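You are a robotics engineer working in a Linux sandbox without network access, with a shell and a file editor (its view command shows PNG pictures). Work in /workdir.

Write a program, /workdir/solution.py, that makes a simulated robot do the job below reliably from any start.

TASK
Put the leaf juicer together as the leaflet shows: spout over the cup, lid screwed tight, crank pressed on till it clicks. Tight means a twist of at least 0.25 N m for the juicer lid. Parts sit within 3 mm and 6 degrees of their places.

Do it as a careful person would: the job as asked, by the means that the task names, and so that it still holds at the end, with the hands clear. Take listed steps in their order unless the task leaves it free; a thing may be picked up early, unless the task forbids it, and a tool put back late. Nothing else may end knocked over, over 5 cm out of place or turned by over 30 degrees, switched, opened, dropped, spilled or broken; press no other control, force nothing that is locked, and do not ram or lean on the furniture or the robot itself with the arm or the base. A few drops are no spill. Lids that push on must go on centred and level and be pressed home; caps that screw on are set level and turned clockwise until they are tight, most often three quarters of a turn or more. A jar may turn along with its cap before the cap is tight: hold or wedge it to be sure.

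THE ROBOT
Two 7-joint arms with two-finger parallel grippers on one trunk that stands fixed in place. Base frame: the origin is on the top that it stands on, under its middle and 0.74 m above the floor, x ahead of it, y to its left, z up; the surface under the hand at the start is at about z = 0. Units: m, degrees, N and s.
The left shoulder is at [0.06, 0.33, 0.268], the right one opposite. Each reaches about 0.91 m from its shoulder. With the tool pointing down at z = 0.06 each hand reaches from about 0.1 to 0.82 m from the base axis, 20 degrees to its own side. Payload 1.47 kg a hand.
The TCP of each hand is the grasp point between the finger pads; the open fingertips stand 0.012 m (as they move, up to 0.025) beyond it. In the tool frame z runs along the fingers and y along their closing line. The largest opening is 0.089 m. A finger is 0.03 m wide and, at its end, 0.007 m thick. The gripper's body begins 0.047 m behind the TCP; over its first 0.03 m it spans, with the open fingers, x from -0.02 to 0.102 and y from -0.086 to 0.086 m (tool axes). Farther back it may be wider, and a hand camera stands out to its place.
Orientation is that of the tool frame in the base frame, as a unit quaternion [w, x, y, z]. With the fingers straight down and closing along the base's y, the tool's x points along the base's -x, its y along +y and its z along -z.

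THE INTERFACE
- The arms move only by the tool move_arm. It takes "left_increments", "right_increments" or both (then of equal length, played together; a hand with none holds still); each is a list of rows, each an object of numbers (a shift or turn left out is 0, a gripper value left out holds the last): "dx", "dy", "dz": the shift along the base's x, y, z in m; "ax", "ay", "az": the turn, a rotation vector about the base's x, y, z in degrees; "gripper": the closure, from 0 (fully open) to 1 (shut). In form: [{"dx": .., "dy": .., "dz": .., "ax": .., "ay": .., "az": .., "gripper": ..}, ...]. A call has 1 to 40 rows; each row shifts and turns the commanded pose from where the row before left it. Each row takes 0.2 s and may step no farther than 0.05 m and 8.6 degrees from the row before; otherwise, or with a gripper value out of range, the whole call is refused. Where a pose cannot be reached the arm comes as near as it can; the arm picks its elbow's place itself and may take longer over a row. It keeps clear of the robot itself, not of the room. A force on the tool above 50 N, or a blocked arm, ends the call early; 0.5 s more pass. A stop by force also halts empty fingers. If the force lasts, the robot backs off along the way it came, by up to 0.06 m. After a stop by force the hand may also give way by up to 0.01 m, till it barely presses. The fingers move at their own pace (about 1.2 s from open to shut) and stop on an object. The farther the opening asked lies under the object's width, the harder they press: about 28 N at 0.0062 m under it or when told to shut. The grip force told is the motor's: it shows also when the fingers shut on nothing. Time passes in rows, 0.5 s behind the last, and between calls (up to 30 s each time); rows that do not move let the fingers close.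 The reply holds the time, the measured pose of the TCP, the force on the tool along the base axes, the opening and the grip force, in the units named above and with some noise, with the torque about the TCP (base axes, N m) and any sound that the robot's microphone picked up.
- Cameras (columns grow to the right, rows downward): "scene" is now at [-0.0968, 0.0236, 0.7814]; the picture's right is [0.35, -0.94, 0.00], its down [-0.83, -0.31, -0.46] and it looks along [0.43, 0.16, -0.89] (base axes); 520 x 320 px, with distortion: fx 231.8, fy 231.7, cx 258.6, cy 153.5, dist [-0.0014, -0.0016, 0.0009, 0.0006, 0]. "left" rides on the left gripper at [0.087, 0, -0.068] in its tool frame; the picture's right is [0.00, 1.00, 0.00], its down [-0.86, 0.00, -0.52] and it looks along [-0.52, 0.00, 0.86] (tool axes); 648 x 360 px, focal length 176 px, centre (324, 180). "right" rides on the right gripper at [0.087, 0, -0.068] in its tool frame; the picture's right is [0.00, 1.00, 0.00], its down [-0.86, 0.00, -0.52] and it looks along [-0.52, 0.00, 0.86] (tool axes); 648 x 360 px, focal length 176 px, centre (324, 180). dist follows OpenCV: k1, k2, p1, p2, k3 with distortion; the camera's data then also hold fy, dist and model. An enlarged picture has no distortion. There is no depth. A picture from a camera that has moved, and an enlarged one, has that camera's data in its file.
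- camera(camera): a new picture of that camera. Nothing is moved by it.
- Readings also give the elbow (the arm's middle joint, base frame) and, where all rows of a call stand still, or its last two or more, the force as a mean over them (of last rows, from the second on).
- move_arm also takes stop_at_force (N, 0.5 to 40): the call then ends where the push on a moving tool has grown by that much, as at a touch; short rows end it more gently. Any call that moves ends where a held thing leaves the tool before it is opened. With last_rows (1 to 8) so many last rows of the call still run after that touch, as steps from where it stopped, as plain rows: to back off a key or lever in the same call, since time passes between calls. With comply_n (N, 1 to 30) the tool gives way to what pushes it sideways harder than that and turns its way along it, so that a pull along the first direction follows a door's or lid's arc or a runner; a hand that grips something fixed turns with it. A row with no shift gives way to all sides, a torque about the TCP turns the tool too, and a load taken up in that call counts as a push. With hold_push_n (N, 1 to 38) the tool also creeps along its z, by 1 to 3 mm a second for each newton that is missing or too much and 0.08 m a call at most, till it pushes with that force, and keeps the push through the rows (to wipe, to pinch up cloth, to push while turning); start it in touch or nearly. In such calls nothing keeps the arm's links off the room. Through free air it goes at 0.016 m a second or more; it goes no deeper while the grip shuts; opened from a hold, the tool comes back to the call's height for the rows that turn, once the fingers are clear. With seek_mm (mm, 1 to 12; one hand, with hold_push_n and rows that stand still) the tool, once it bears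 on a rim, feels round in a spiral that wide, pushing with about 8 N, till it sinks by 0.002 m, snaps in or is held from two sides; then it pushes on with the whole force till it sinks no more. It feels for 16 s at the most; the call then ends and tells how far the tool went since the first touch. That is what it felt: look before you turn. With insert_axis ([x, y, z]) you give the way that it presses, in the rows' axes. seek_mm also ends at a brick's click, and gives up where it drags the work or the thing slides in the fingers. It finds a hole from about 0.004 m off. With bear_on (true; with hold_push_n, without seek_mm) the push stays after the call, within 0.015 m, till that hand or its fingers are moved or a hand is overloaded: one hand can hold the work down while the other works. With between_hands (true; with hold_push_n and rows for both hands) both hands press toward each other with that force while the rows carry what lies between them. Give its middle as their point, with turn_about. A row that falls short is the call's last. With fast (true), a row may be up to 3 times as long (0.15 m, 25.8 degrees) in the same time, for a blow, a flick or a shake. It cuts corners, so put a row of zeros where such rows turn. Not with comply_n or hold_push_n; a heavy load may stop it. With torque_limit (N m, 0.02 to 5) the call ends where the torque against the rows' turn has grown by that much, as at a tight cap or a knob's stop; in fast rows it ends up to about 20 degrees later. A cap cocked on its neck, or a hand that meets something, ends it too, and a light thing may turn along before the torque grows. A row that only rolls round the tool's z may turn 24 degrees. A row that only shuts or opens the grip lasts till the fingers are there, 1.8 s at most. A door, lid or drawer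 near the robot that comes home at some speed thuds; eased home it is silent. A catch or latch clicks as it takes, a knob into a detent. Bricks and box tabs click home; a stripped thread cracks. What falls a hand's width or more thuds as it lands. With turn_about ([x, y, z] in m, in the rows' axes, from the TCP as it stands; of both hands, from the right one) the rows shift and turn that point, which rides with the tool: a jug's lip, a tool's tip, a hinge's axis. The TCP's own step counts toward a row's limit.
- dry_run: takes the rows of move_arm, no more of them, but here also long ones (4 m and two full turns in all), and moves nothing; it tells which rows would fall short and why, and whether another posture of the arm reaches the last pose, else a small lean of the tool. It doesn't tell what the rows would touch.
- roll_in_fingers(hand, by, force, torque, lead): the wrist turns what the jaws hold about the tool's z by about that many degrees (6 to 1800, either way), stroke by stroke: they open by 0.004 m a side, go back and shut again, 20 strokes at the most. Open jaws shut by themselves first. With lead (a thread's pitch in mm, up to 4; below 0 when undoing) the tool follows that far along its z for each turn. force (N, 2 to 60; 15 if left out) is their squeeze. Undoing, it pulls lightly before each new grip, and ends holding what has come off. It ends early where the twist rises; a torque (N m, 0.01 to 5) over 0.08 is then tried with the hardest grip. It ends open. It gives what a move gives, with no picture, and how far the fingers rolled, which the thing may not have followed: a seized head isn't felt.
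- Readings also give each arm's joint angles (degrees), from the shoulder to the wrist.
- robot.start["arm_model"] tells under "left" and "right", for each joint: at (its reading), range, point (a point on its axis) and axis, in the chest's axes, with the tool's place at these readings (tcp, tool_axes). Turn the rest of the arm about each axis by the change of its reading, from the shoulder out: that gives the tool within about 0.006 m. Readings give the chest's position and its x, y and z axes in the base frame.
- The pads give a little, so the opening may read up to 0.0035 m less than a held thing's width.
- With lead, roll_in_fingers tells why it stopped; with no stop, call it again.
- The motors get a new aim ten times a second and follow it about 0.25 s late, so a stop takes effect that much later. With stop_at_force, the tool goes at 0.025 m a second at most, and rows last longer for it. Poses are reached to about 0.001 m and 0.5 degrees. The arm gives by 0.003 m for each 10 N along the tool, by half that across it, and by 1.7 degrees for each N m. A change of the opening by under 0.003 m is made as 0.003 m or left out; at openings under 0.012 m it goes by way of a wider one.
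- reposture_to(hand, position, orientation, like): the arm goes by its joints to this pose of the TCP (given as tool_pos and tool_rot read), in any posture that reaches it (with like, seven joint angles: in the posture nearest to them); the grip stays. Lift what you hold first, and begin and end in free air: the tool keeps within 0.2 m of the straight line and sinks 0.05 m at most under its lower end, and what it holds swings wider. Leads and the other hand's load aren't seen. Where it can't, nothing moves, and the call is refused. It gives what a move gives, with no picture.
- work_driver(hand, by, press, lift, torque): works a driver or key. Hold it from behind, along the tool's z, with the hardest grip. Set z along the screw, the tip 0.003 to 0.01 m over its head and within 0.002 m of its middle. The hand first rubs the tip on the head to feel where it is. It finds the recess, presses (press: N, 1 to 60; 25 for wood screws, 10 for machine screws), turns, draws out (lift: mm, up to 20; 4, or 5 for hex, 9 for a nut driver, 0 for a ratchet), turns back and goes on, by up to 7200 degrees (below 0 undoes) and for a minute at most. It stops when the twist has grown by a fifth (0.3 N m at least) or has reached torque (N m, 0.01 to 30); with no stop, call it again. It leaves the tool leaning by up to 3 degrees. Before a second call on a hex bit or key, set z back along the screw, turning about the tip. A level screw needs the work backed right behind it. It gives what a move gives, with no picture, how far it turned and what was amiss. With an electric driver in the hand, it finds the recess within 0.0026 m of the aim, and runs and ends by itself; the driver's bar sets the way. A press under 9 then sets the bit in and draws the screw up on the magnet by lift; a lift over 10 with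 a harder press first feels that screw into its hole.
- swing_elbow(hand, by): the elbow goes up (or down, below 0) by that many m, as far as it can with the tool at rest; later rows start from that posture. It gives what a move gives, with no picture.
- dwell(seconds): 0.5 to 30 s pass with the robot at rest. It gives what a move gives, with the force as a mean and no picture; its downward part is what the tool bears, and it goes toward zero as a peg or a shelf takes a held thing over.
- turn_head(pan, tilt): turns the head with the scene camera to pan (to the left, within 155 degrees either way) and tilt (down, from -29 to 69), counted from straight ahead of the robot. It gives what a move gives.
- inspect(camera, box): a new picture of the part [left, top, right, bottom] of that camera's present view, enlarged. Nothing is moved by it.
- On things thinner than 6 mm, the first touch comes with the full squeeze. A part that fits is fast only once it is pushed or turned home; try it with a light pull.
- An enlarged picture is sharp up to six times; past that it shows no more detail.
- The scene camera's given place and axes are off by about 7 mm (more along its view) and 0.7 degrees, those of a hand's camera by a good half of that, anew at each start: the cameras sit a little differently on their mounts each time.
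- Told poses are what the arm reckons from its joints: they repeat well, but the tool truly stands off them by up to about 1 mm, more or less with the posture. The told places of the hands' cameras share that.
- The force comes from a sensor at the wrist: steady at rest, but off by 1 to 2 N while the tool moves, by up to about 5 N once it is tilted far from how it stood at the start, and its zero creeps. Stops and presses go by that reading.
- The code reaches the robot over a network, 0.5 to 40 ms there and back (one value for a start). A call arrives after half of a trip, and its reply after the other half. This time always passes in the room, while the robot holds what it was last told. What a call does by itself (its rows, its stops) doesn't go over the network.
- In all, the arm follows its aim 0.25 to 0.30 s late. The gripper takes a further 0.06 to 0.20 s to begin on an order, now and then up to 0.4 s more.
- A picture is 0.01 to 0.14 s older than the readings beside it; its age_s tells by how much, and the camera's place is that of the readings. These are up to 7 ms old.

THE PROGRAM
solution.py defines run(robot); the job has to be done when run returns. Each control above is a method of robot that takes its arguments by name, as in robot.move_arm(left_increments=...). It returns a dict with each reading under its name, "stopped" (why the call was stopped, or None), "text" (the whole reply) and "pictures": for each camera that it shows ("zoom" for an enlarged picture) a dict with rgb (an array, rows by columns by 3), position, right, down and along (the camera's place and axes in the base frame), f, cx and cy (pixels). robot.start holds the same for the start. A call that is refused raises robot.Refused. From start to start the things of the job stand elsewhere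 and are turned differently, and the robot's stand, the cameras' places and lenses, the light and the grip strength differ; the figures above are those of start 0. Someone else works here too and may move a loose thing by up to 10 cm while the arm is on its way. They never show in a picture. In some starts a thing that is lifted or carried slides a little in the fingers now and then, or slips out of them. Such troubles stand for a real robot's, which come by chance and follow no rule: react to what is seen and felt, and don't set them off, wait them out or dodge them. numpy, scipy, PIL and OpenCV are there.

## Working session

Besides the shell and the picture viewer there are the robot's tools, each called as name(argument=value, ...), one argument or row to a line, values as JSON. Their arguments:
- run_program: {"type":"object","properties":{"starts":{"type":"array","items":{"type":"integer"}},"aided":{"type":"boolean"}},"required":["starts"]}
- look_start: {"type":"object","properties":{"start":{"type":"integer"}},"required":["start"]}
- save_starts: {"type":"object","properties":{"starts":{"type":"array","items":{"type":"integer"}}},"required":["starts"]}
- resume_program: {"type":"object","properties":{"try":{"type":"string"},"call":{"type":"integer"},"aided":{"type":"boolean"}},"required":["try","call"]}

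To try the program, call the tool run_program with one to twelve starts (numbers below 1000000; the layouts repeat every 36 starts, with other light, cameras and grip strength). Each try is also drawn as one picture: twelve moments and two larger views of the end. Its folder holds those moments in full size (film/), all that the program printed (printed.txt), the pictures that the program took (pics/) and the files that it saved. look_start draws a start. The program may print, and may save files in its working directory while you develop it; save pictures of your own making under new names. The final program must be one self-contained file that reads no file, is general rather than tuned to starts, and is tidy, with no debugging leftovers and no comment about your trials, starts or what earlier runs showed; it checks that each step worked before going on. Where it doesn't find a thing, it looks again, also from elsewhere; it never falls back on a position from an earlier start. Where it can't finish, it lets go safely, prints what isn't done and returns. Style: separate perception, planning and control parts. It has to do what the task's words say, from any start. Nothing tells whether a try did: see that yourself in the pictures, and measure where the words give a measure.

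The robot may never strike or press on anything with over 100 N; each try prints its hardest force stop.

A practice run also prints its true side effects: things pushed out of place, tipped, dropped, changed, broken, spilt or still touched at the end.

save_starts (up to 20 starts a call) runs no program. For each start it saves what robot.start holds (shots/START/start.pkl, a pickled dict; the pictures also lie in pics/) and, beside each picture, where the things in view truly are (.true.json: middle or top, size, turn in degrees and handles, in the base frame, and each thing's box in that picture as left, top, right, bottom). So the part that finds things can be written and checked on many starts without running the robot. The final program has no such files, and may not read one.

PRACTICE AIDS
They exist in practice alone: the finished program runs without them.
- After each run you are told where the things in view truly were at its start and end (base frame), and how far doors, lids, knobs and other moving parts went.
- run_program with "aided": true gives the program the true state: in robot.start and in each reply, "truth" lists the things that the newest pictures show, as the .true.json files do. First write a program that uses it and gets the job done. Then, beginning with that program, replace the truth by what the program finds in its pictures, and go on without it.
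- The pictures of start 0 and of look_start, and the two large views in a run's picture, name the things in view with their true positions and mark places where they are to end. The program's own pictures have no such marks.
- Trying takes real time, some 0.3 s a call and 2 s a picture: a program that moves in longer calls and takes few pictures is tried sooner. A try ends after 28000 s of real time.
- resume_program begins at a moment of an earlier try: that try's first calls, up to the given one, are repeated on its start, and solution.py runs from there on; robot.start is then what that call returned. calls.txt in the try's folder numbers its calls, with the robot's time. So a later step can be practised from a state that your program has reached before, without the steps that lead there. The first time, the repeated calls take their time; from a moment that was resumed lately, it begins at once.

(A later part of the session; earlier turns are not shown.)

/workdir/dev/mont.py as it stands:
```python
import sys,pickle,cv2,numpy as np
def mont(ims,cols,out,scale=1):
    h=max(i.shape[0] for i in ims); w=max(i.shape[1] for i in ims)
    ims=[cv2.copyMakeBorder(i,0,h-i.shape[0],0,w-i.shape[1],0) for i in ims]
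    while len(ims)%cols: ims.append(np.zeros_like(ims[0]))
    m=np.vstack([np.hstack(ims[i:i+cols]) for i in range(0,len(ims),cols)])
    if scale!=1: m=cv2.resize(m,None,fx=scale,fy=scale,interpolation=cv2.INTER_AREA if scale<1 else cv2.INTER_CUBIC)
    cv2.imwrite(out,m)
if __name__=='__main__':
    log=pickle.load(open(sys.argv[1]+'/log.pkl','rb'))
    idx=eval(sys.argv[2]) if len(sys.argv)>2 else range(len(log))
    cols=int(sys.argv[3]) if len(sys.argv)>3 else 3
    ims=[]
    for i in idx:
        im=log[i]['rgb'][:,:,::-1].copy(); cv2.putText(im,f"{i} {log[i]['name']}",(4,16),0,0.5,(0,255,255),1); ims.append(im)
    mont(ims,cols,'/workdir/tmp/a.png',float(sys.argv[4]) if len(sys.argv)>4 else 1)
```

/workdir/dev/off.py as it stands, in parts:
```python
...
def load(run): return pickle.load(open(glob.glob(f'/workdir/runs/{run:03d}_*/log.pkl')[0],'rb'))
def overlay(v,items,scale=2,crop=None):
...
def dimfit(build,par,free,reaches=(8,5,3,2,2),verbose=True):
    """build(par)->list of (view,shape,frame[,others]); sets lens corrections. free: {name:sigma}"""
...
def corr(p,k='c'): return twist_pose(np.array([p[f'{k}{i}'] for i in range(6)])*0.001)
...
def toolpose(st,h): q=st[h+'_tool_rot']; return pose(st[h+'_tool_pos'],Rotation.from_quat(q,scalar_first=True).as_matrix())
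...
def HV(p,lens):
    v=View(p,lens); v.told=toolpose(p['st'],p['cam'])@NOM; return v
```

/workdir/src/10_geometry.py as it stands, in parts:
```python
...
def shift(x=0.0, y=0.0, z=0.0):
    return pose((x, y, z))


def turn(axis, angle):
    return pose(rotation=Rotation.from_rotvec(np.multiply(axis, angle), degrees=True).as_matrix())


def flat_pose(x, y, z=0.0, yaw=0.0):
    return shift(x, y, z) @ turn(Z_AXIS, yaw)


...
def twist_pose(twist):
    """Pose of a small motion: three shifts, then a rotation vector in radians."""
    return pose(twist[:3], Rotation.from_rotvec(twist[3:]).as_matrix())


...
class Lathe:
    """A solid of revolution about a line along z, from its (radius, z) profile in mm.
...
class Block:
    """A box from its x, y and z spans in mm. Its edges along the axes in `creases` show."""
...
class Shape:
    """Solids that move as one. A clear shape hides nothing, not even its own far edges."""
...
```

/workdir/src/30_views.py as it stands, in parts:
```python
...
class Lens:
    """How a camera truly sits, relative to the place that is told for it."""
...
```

View /workdir/tmp/a.png

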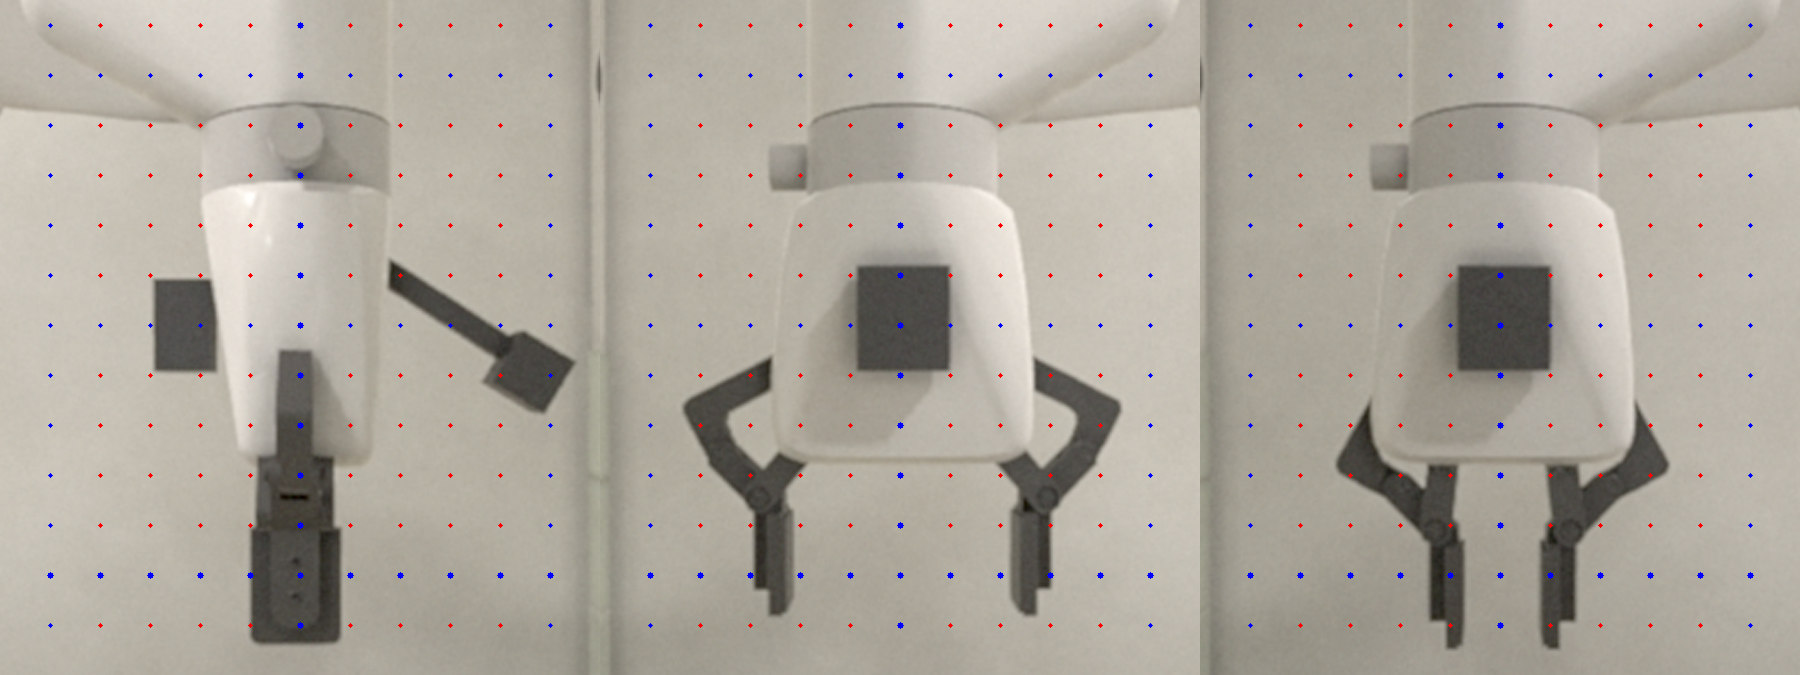

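View /workdir/tmp/b.png

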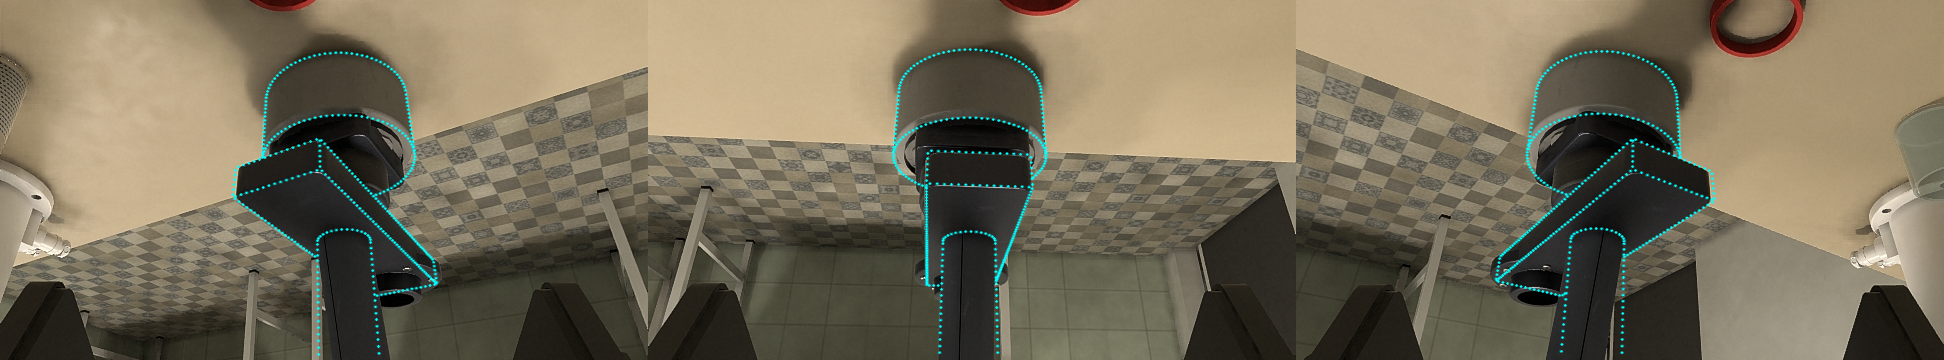

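```bash
cd /workdir; cat > tmp/f4.py <<'E'
exec(open('/workdir/dev/off.py').read())
cal=pickle.load(open('/workdir/tmp/par3.pkl','rb')); LN={'right':Lens(),'left':Lens()}; LN['right'].correction=corr(cal,'r'); LN['left'].correction=corr(cal,'l')
LOG={r:load(r) for r in (5,6,8,9,10,12,14,15)}
def tipz(w): return 12-42.04+np.sqrt(55**2-(w/2-8.9)**2)
def grip(w):
    t=tipz(w); y=lambda a,b,s:(s*(w/2+a),s*(w/2+b))
    return Shape(*[b for s in(1,-1) for b in (Block((-17,17),y(0.5,8,s),(t-41,t+1.5)),Block((-10,10),y(7,15,s),(t-42,t-8)),Block((-17,17),y(3,22,s),(t-62,t-36)))])
def V(r,i):
    p=LOG[r][i]; v=HV(p,LN[p['cam']]); v.screens=[(grip(1000*p['st'][h+'_opening']),toolpose(p['st'],h)) for h in('left','right')]; v.log=p; return v
def truthpose(p,name,c):
    t=p['truth'][name]; return flat_pose(*t['centre'],t['yaw'])@shift(*(-np.array(c)*MM))
def fitpart(model,dims,free,sets,scale=1.3,cols=3,out='a',sig=1.5):
    """sets: list of (frame, [views], sigma6 mm/deg)"""
    par=dict(dims); fr={}
    for k,(F,vs,sg) in enumerate(sets):
        for j in range(6):
            par[f'p{k}_{j}']=0
            if sg[j]: fr[f'p{k}_{j}']=sg[j]
    def build(p):
        sh=model(p); o=[]
        for k,(F,vs,sg) in enumerate(sets):
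            t=np.array([p[f'p{k}_{j}'] for j in range(6)]); G=F@twist_pose(np.r_[t[:3]*MM,np.radians(t[3:])])
            o+=[(v,sh,G) for v in vs]
        return o
    par=dimfit(build,par,fr,(14,10,6),verbose=False)
    par=dimfit(build,par,{**{k:sig for k in free},**fr},(7,5,3,2,2),verbose=False)
    print('  '.join(f'{k}={par[k]:.2f}' for k in dims)); print([np.round([par[f'p{k}_{j}'] for j in range(6)],1).tolist() for k in range(len(sets))])
    ims=[]
    for v,s,f in build(par):
        im=overlay(v,[(s,f)],2,crop=True); k=min(600/im.shape[1],450/im.shape[0]); ims.append(cv2.resize(im,None,fx=k,fy=k,interpolation=cv2.INTER_AREA if k<1 else cv2.INTER_CUBIC))
    mont(ims,cols,f'/workdir/tmp/{out}.png'); return par
FLAT=(1,1,0.3,0,0,0); FLATY=(1,1,0.3,0,0,2); HELD=(2,2,2,2,2,0); HELDY=(2,2,2,2,2,2)
E
cat > tmp/f5.py <<'E'
exec(open('/workdir/tmp/f4.py').read())
def sieve(p): return Shape(Lathe([(0,0),(p['a'],0),(p['b'],p['bz']),(p['b'],p['cz']),(p['c'],p['cz']),(p['c'],24),(p['d'],24),(p['e'],p['ez']),(p['e'],p['f']),(0,p['f'])]))
d=dict(a=20,b=22,bz=3,cz=14,c=26.75,d=23,e=20,ez=20,f=3)
n='foam sieve'
fitpart(sieve,d,d,[(truthpose(LOG[5][8],n,(0,0,12)),[V(5,8),V(5,9)],FLAT),(truthpose(LOG[6][3],n,(0,0,12)),[V(6,3)],HELD),(truthpose(LOG[6][4],n,(0,0,12)),[V(6,4)],HELD),(truthpose(LOG[6][5],n,(0,0,12)),[V(6,5)],HELD),(truthpose(LOG[9][3],n,(0,0,12)),[V(9,3)],HELD)])
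def lid(p): return Shape(Lathe([(p['i'],p['u']),(p['i'],0),(p['r'],0),(p['r'],p['h']),(p['o'],p['h']),(p['o'],p['u']),(p['i'],p['u'])]),Lathe([(p['tr'],p['h']),(p['tr'],p['th']),(p['ti'],p['th']),(p['ti'],p['h'])],at=(p['tx'],0),creases=(0,1,2)))
d=dict(i=27,u=22,r=30,h=25,o=7,tr=9,ti=7,th=43,tx=-20)
n='juicer lid'; c=(0,0,21.5)
fitpart(lid,d,d,[(truthpose(LOG[5][6],n,c),[V(5,6),V(5,7)],FLATY)]+[(truthpose(LOG[r][i],n,c),[V(r,i)],HELDY) for r,i in((6,0),(6,1),(6,2),(14,4))],out='b')
E
python3 tmp/f5.py
```

```text
a=20.38  b=22.28  bz=2.76  cz=13.75  c=26.79  d=23.61  e=19.56  ez=19.96  f=3.18
[[-1.2, 0.5, -0.3, 0.0, 0.0, 0.0], [-0.2, -0.4, 0.5, -0.1, -0.2, 0.0], [-0.3, 0.3, 0.3, -0.2, -0.3, 0.0], [0.7, 0.5, 0.6, 0.3, 0.3, 0.0], [-0.7, -0.2, 0.3, 0.4, -0.0, 0.0]]
i=27.66  u=22.99  r=30.27  h=25.52  o=6.94  tr=9.21  ti=7.41  th=42.67  tx=-19.20
[[0.9, 1.6, -0.0, 0.0, 0.0, -0.8], [1.0, 0.7, 1.0, 0.2, -0.5, 0.5], [-0.4, -0.6, 0.9, 0.5, -1.0, -0.1], [-0.3, 0.1, 0.0, -0.0, 0.5, -0.2], [-0.8, 0.1, 0.7, -0.1, -0.2, -0.6]]
```

View /workdir/tmp/a.png

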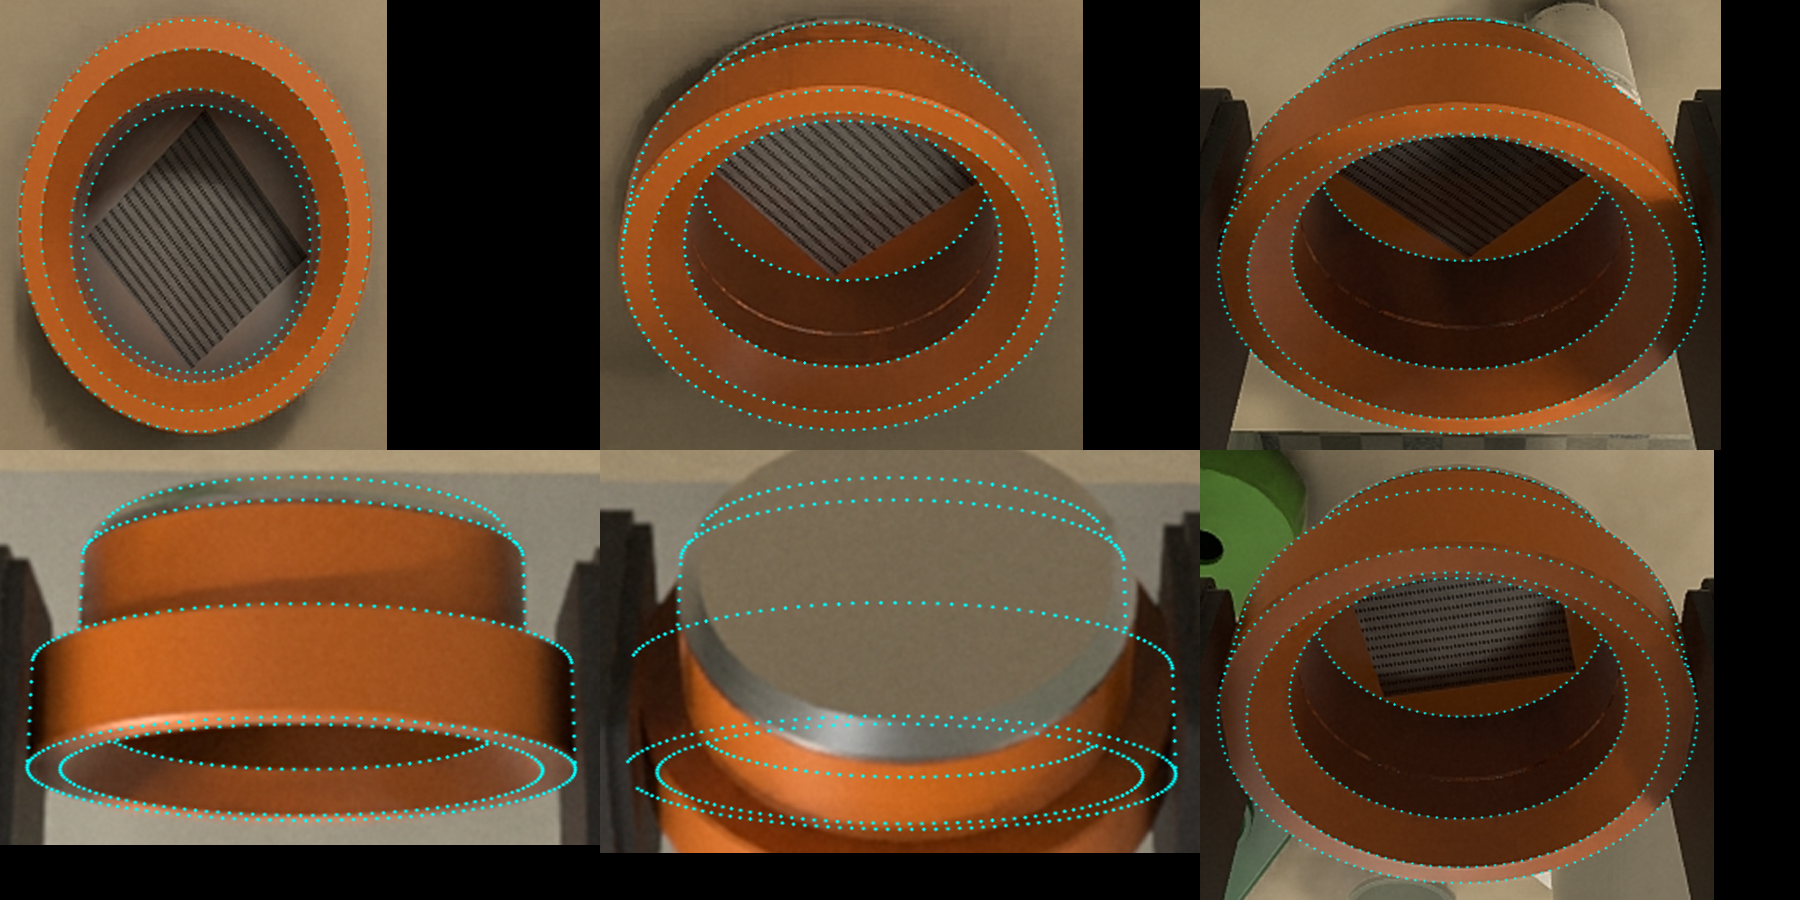

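View /workdir/tmp/b.png

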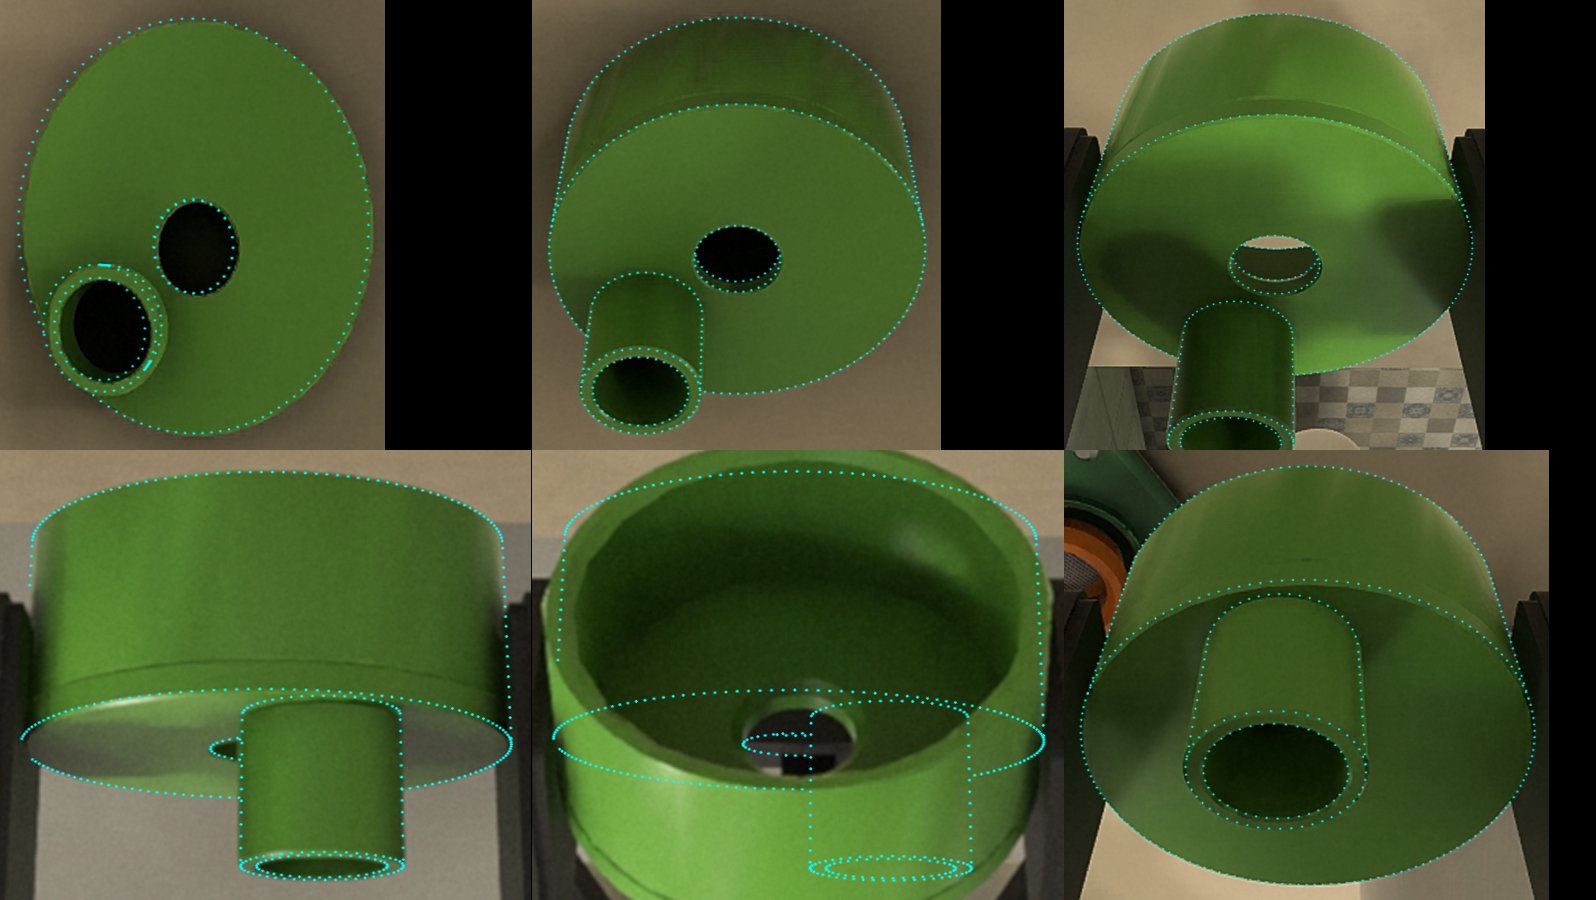

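```bash
cd /workdir; cat > tmp/f6.py <<'E'
exec(open('/workdir/tmp/f4.py').read())
def auger(p): return Shape(Lathe([(0,0),(p['a'],0),(p['r'],p['az']),(p['r'],p['rz']),(p['c'],p['rz']),(p['c'],p['cz']),(p['s'],p['cz']),(p['s'],p['sz']),(p['t'],105),(0,105)],creases=(1,2,5,6,7,8)))
d=dict(a=15,r=17.5,az=3,rz=50,c=14,cz=58,s=6,sz=103,t=4)
n='juicer auger'; c=(0,0,52.5)
fitpart(auger,d,d,[(truthpose(LOG[5][10],n,c),[V(5,10),V(5,11)],FLAT)]+[(truthpose(LOG[r][i],n,c),[V(r,i)],HELD) for r,i in((6,6),(6,7),(14,2))]+[(flat_pose(0.365,-0.186),[V(15,6)],FLAT)])
def basket(p): return Shape(Lathe([(0,0),(p['a'],0),(p['r'],p['az']),(p['r'],p['b']),(p['r'],p['h']),(p['i'],p['h']),(p['i'],p['f']),(0,p['f'])]))
d=dict(a=20,r=22,az=2,b=53,h=61,i=20,f=2.5)
n='strainer basket'; c=(0,0,30.5)
fitpart(basket,d,d,[(truthpose(LOG[5][2],n,c),[V(5,2),V(5,3)],FLAT),(truthpose(LOG[8][16],n,c),[V(8,i) for i in(16,17,18)],FLAT),(truthpose(LOG[10][0],n,c),[V(10,0)],HELD)],out='b')
def bowl(p):
    sp=[Block((24,p['x']),(s*p['yi'],s*p['y']),(p['s0'],p['s1']),'xy') for s in(1,-1)]+[Block((24,p['x']),(-p['y'],p['y']),(p['s0'],p['s0']+2),'')]
    return Shape(Lathe([(0,p['b']),(p['r'],p['b']),(p['r'],70),(p['i'],70),(p['i'],p['f']),(0,p['f'])]),Block((-p['q'],p['q']),(-p['q'],p['q']),(0,p['b'])),*sp)
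d=dict(b=15,r=26,i=22.75,f=19,q=18,x=58,y=7,yi=5,s0=17,s1=27)
n='spouted bowl'; c=(16,0,35)
fitpart(bowl,d,d,[(truthpose(LOG[5][0],n,c),[V(5,1)],FLATY),(truthpose(LOG[8][13],n,c),[V(8,i) for i in(13,14,15)],FLATY)]+[(truthpose(LOG[9][i],n,c),[V(9,i)],HELDY) for i in(6,8)],out='c')
E
python3 tmp/f6.py;  python3 -c "
import cv2,numpy as np,sys
sys.path.insert(0,'dev')
from mont import mont
mont([cv2.imread('tmp/%s.png'%k) for k in 'ab'],1,'tmp/a.png')"
```

```text
a=14.77  r=17.59  az=2.06  rz=50.00  c=13.58  cz=55.44  s=5.98  sz=103.14  t=4.19
[[-0.0, -0.2, 0.1, 0.0, 0.0, 0.0], [0.2, -0.1, 1.1, 0.4, -0.9, 0.0], [-0.9, -0.2, -0.6, 0.7, -0.3, 0.0], [0.3, -0.7, 0.8, 0.3, -0.2, 0.0], [0.9, -0.9, -0.1, 0.0, 0.0, 0.0]]
a=19.90  r=21.80  az=2.21  b=51.09  h=61.49  i=20.15  f=1.86
[[-0.8, 0.8, -0.1, 0.0, 0.0, 0.0], [0.7, -0.7, -0.0, 0.0, 0.0, 0.0], [-0.2, -0.2, -0.1, 0.2, 0.2, 0.0]]
b=13.78  r=26.04  i=22.83  f=17.90  q=17.74  x=58.16  y=6.99  yi=5.28  s0=14.53  s1=25.72
[[-0.4, 0.0, 0.0, 0.0, 0.0, 0.0], [-0.2, 0.2, -0.2, 0.0, 0.0, -0.3], [0.0, 0.6, -1.4, 0.1, 0.1, 0.5], [-0.4, -0.2, -0.3, -0.3, 0.3, 0.1]]
```

View /workdir/tmp/a.png

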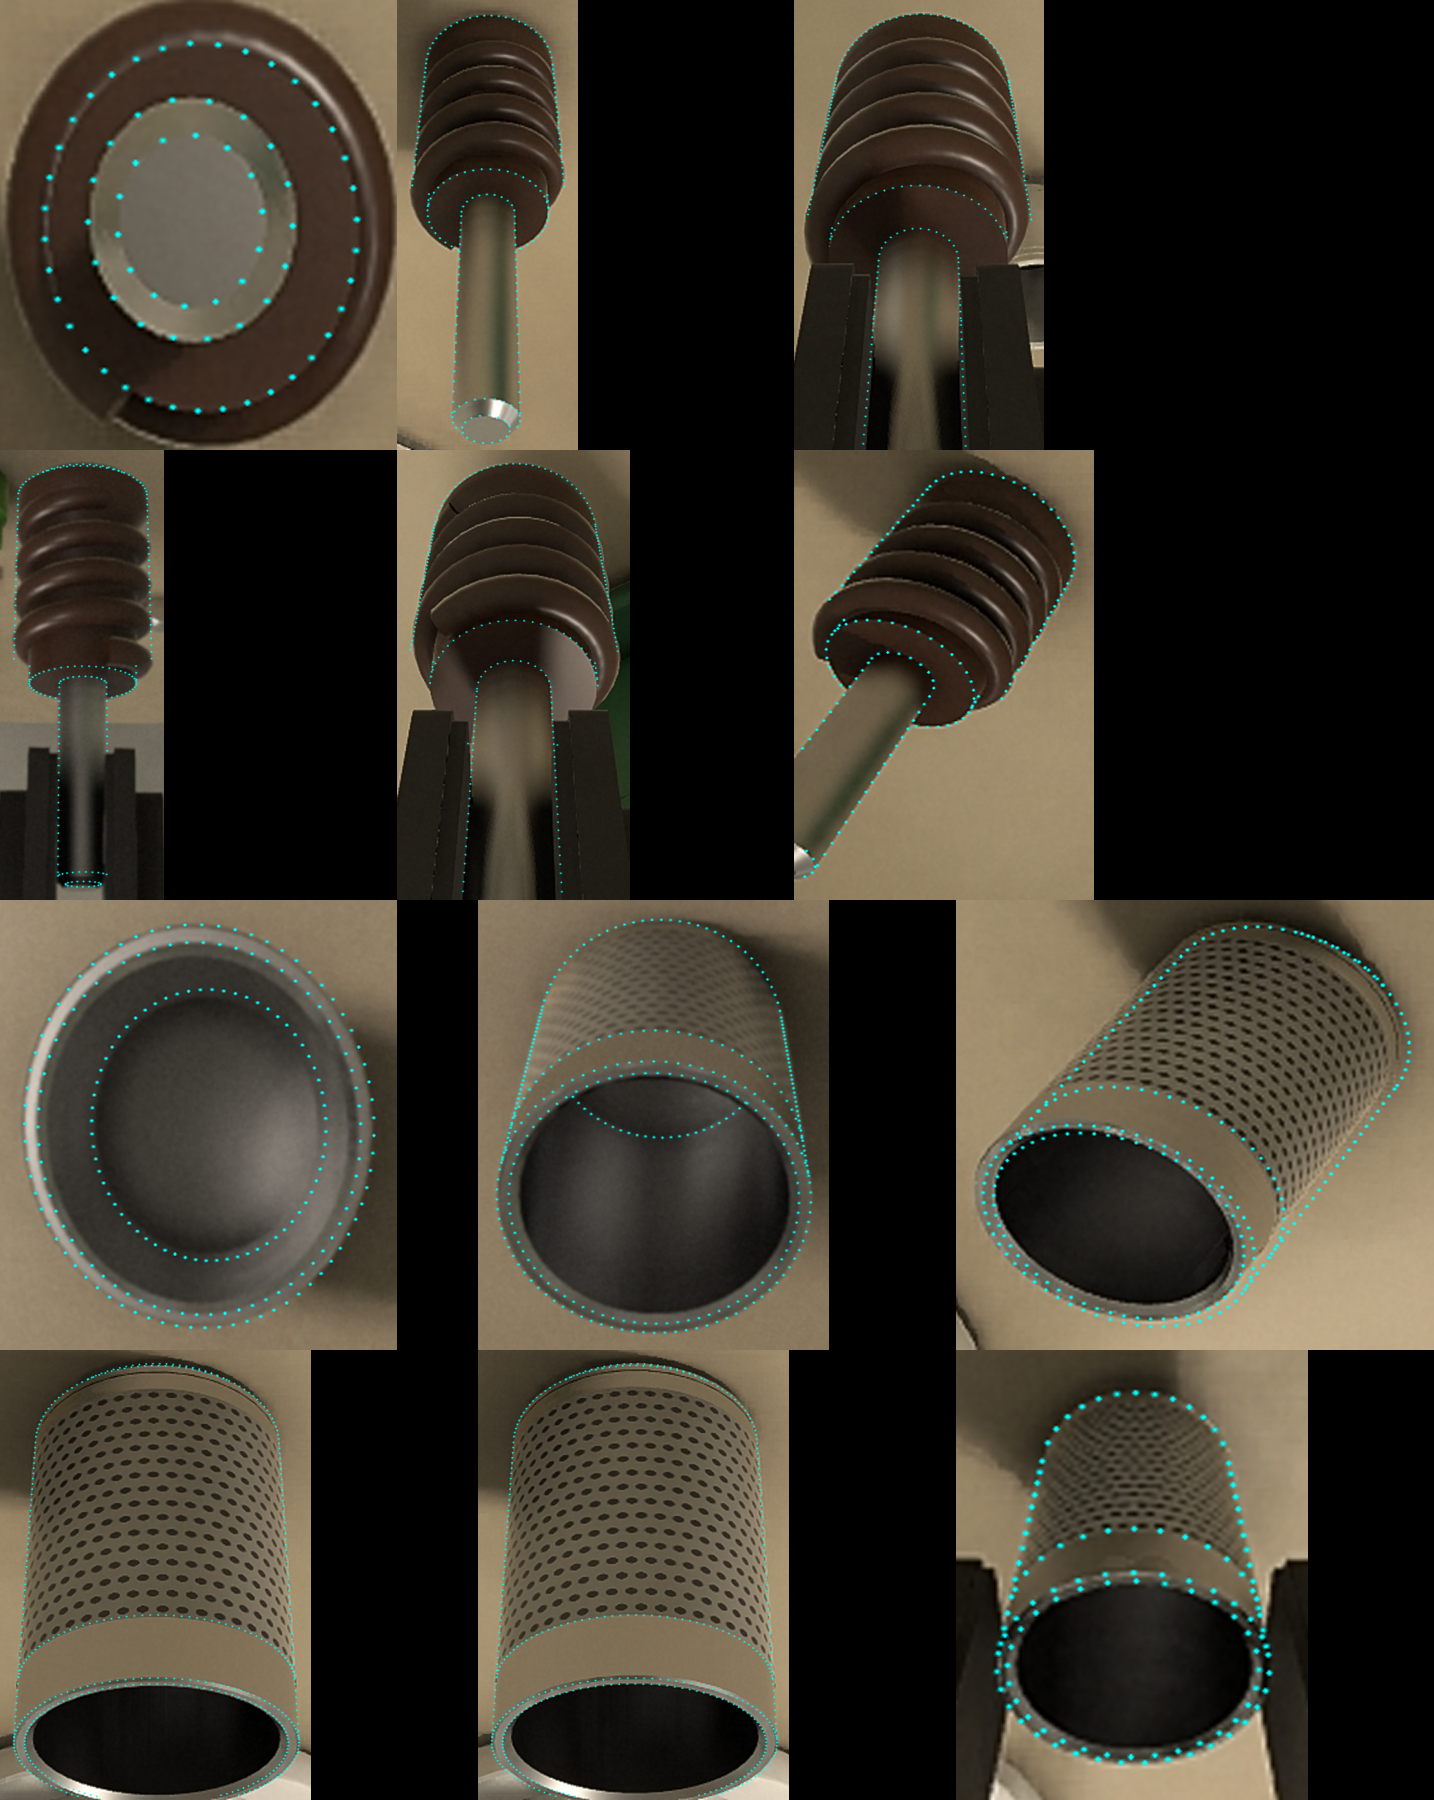

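View /workdir/tmp/c.png

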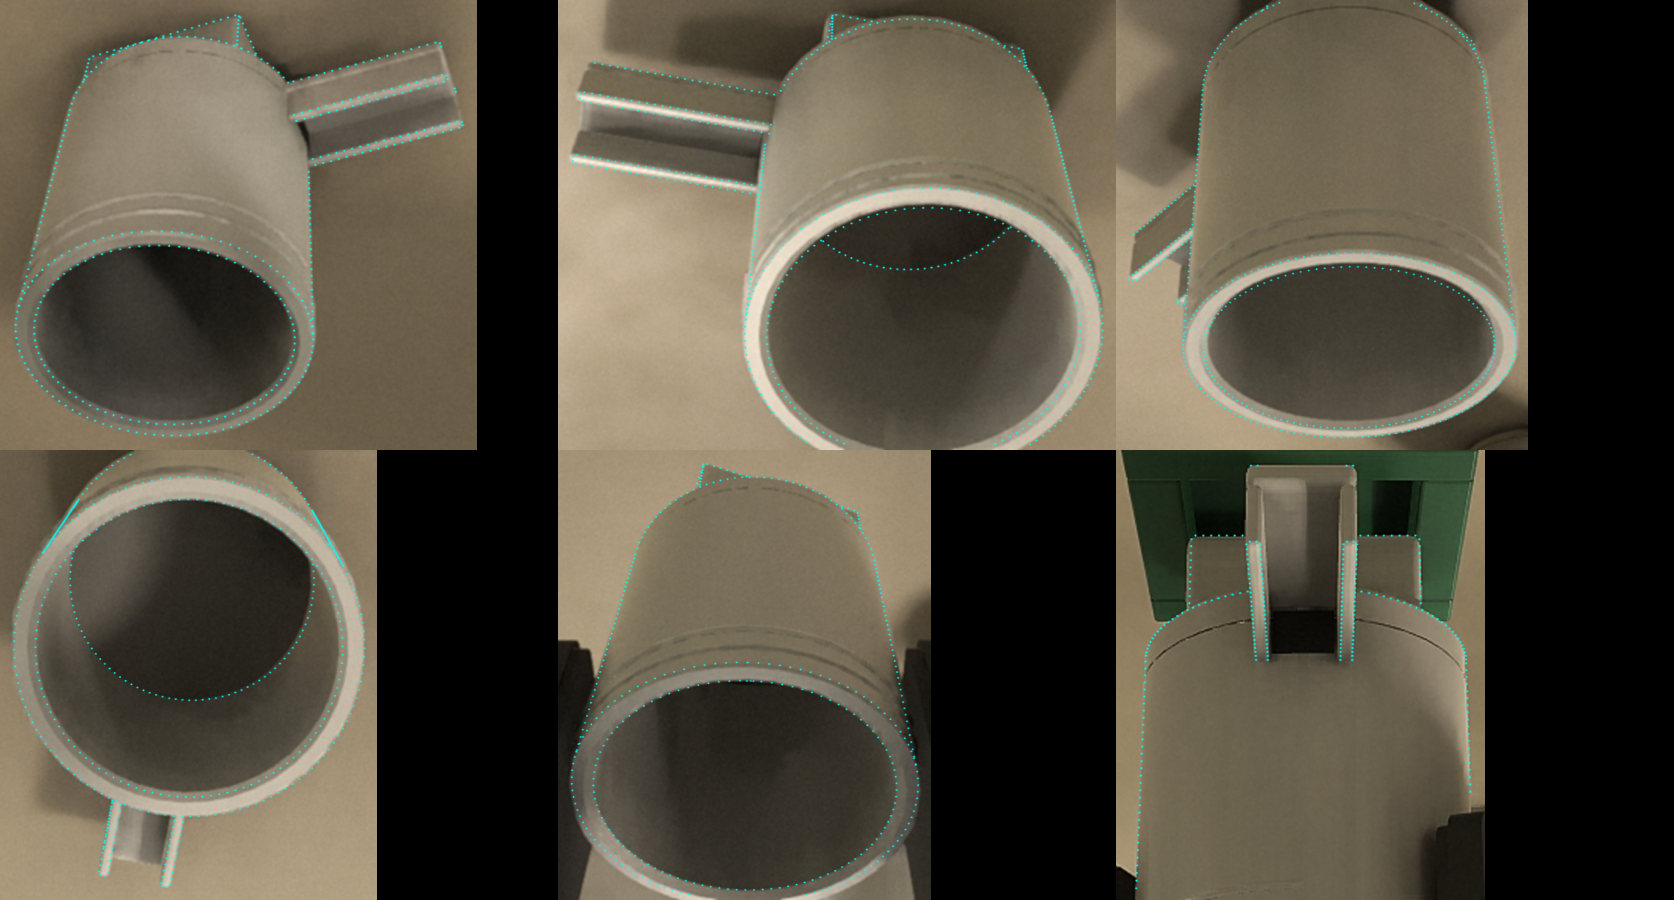

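```bash
cd /workdir; cat > tmp/f7.py <<'E'
exec(open('/workdir/tmp/f4.py').read())
LOOSE=(1,1,0.7,0.15,0.15,0); LOOSEY=(1,1,0.7,0.15,0.15,1.5)
def each(name,c,items,sg): return [(truthpose(LOG[r][i],name,c),[V(r,i)],sg) for r,i in items]
def basket(p): return Shape(Lathe([(0,0),(p['a'],0),(p['r'],p['az']),(p['r'],p['b']),(p['r'],p['h']),(p['j'],p['h']),(p['i'],p['iz']),(p['i'],p['f']),(0,p['f'])]))
d=dict(a=20,r=21.8,az=2,b=51,h=61,j=20.4,iz=59.5,i=19,f=2.5)
fitpart(basket,d,[k for k in d if k!='r'],each('strainer basket',(0,0,30.5),((5,2),(5,3),(8,16),(8,17)),LOOSE),out='b',sig=0.7,cols=4)
def bowl(p):
    sp=[Block((24,p['x']),(s*p['yi'],s*p['y']),(p['s0'],p['s1']),'xy') for s in(1,-1)]+[Block((24,p['x']),(-p['y'],p['y']),(p['s0'],p['s0']+2),'')]
    return Shape(Lathe([(0,p['b']),(p['r'],p['b']),(p['r'],70),(p['j'],70),(p['i'],p['iz']),(p['i'],p['f']),(0,p['f'])]),Block((-p['q'],p['q']),(-p['q'],p['q']),(0,p['b'])),*sp)
d=dict(b=14,r=26,i=22.5,j=23.7,iz=68.5,f=18,q=17.8,x=58,y=7,yi=5.2,s0=14.5,s1=26)
fitpart(bowl,d,[k for k in d if k not in('r',)],each('spouted bowl',(16,0,35),((5,0),(5,1),(8,13),(8,14),(8,15)),LOOSEY)+each('spouted bowl',(16,0,35),((9,6),(9,8)),HELDY),out='c',sig=0.7,cols=4)
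def cup(p): return Shape(Lathe([(0,0),(p['b'],0),(p['r'],p['h']),(p['i'],p['h']),(p['k'],p['f']),(0,p['f'])]),clear=True)
d=dict(b=26,r=26,h=52,i=24,k=24,f=3)
fitpart(cup,d,[k for k in d if k!='r'],[(flat_pose(.119,-.211),[V(r,i)],LOOSE) for r,i in((8,7),(8,8),(15,0),(15,2),(15,6),(14,5),(14,11),(5,13))],out='d',cols=4)
def ring(p): return Shape(Lathe([(p['r'],0),(p['r'],p['h']),(p['i'],p['h']),(p['i'],0),(p['r'],0)]))
d=dict(r=26,h=10,i=22.75)
fitpart(ring,d,['h','i'],[(flat_pose(.117,-.028),[V(r,i)],LOOSE) for r,i in((8,10),(8,11),(8,12),(15,5))],out='e',cols=4)
def crank(p):
    return Shape(Lathe([(p['o'],12),(p['o'],0),(p['r'],0),(p['r'],p['hz']),(p['t'],p['h']),(0,p['h'])],creases=(1,2,3,4)),
      Lathe([(0,0),(p['d'],0),(p['d'],p['dz']),(0,p['dz'])],at=(p['x'],0)),Block((8,57),(-p['y'],p['y']),(p['b0'],p['b1']),'x'),
      Lathe([(p['k0'],p['dz']),(p['k'],p['kz']),(p['k'],p['kz2']),(p['k1'],p['kh']),(0,p['kh'])],at=(p['x'],0)))
d=dict(o=6.5,r=11,hz=19,t=9.5,h=21,d=11,dz=8,x=65,y=7.5,b0=0.5,b1=6,k0=8,k=11,kz=13,kz2=39,k1=8,kh=42)
def lying(p):
    t=p['truth']['juicer crank']; return flat_pose(*t['centre'],t['yaw'])@turn(X_AXIS,t['tilt'])@shift(-.0325,0,-.021)
F=lying(LOG[5][4])
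fitpart(crank,d,[k for k in d if k!='r'],[(F,[V(r,i)],(1,.7,1,.15,1,.15)) for r,i in((5,4),(5,5),(14,6),(15,8))]+[(lying(LOG[14][i]),[V(14,i)],HELDY) for i in(7,8,9,11)],out='f',cols=4)
mont([cv2.imread('/workdir/tmp/%s.png'%k) for k in 'df'],1,'/workdir/tmp/a.png')
E
python3 tmp/f7.py
```

```text
a=19.81  r=21.80  az=2.01  b=50.37  h=60.98  j=20.24  iz=59.70  i=19.02  f=2.67
[[-1.0, 0.6, -0.4, -0.0, 0.0, 0.0], [-0.6, 0.6, 0.2, -0.0, 0.0, 0.0], [1.0, 1.0, -0.1, -0.0, -0.0, 0.0], [0.1, -0.1, 0.4, 0.0, -0.0, 0.0]]
b=13.29  r=26.00  i=22.51  j=23.75  iz=68.74  f=18.39  q=17.82  x=58.18  y=6.95  yi=5.26  s0=14.44  s1=25.69
[[0.6, 1.3, 0.0, -0.1, 0.0, -0.0], [-0.6, 0.1, 0.6, 0.1, -0.0, 0.5], [0.1, -0.3, 0.2, -0.1, -0.1, -0.1], [-0.5, 0.2, -0.1, -0.1, 0.0, -0.4], [-0.4, -0.1, 0.3, -0.1, 0.0, 0.2], [-0.7, 0.6, 0.7, 0.3, -0.0, 0.5], [-0.5, -0.3, -0.0, -0.4, 0.5, 0.1]]
b=25.99  r=26.00  h=51.88  i=24.24  k=24.91  f=2.34
[[-1.1, 0.5, -0.2, -0.0, -0.0, 0.0], [-0.4, 0.0, -0.0, -0.0, -0.0, 0.0], [-0.3, 0.7, 0.1, -0.0, -0.0, 0.0], [-0.4, 0.6, -0.0, -0.0, -0.0, 0.0], [-0.6, 0.2, 0.4, -0.0, -0.0, 0.0], [0.1, 0.0, -0.0, 0.0, 0.0, 0.0], [-0.1, -0.2, 0.0, 0.0, -0.0, 0.0], [-1.0, -0.1, 0.5, 0.0, -0.0, 0.0]]
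r=26.00  h=9.31  i=22.74
[[-0.7, -0.6, 0.9, -0.0, 0.0, 0.0], [-0.5, -0.3, 0.3, 0.0, 0.1, 0.0], [-0.5, -0.7, 0.6, 0.0, 0.0, 0.0], [-0.3, 0.8, 0.5, -0.0, -0.0, 0.0]]
o=6.61  r=11.00  hz=19.07  t=9.50  h=20.62  d=10.95  dz=7.35  x=65.23  y=7.36  b0=0.18  b1=5.72  k0=8.19  k=10.97  kz=12.89  kz2=39.29  k1=7.99  kh=42.30
[[1.0, 0.2, -0.1, 0.0, -0.6, 0.0], [0.1, 0.4, -0.9, 0.0, -0.6, -0.0], [-0.5, 0.6, 0.8, -0.0, -0.6, -0.0], [-0.3, 0.0, 0.3, 0.0, -0.5, 0.0], [-0.3, 1.1, 1.3, -0.2, -0.2, -0.4], [-0.5, -0.3, 0.7, -1.6, -0.4, 0.2], [-0.6, 0.2, 0.3, -0.2, 0.2, -0.2], [-0.4, 0.1, 0.6, -1.0, 0.8, -0.7]]
```

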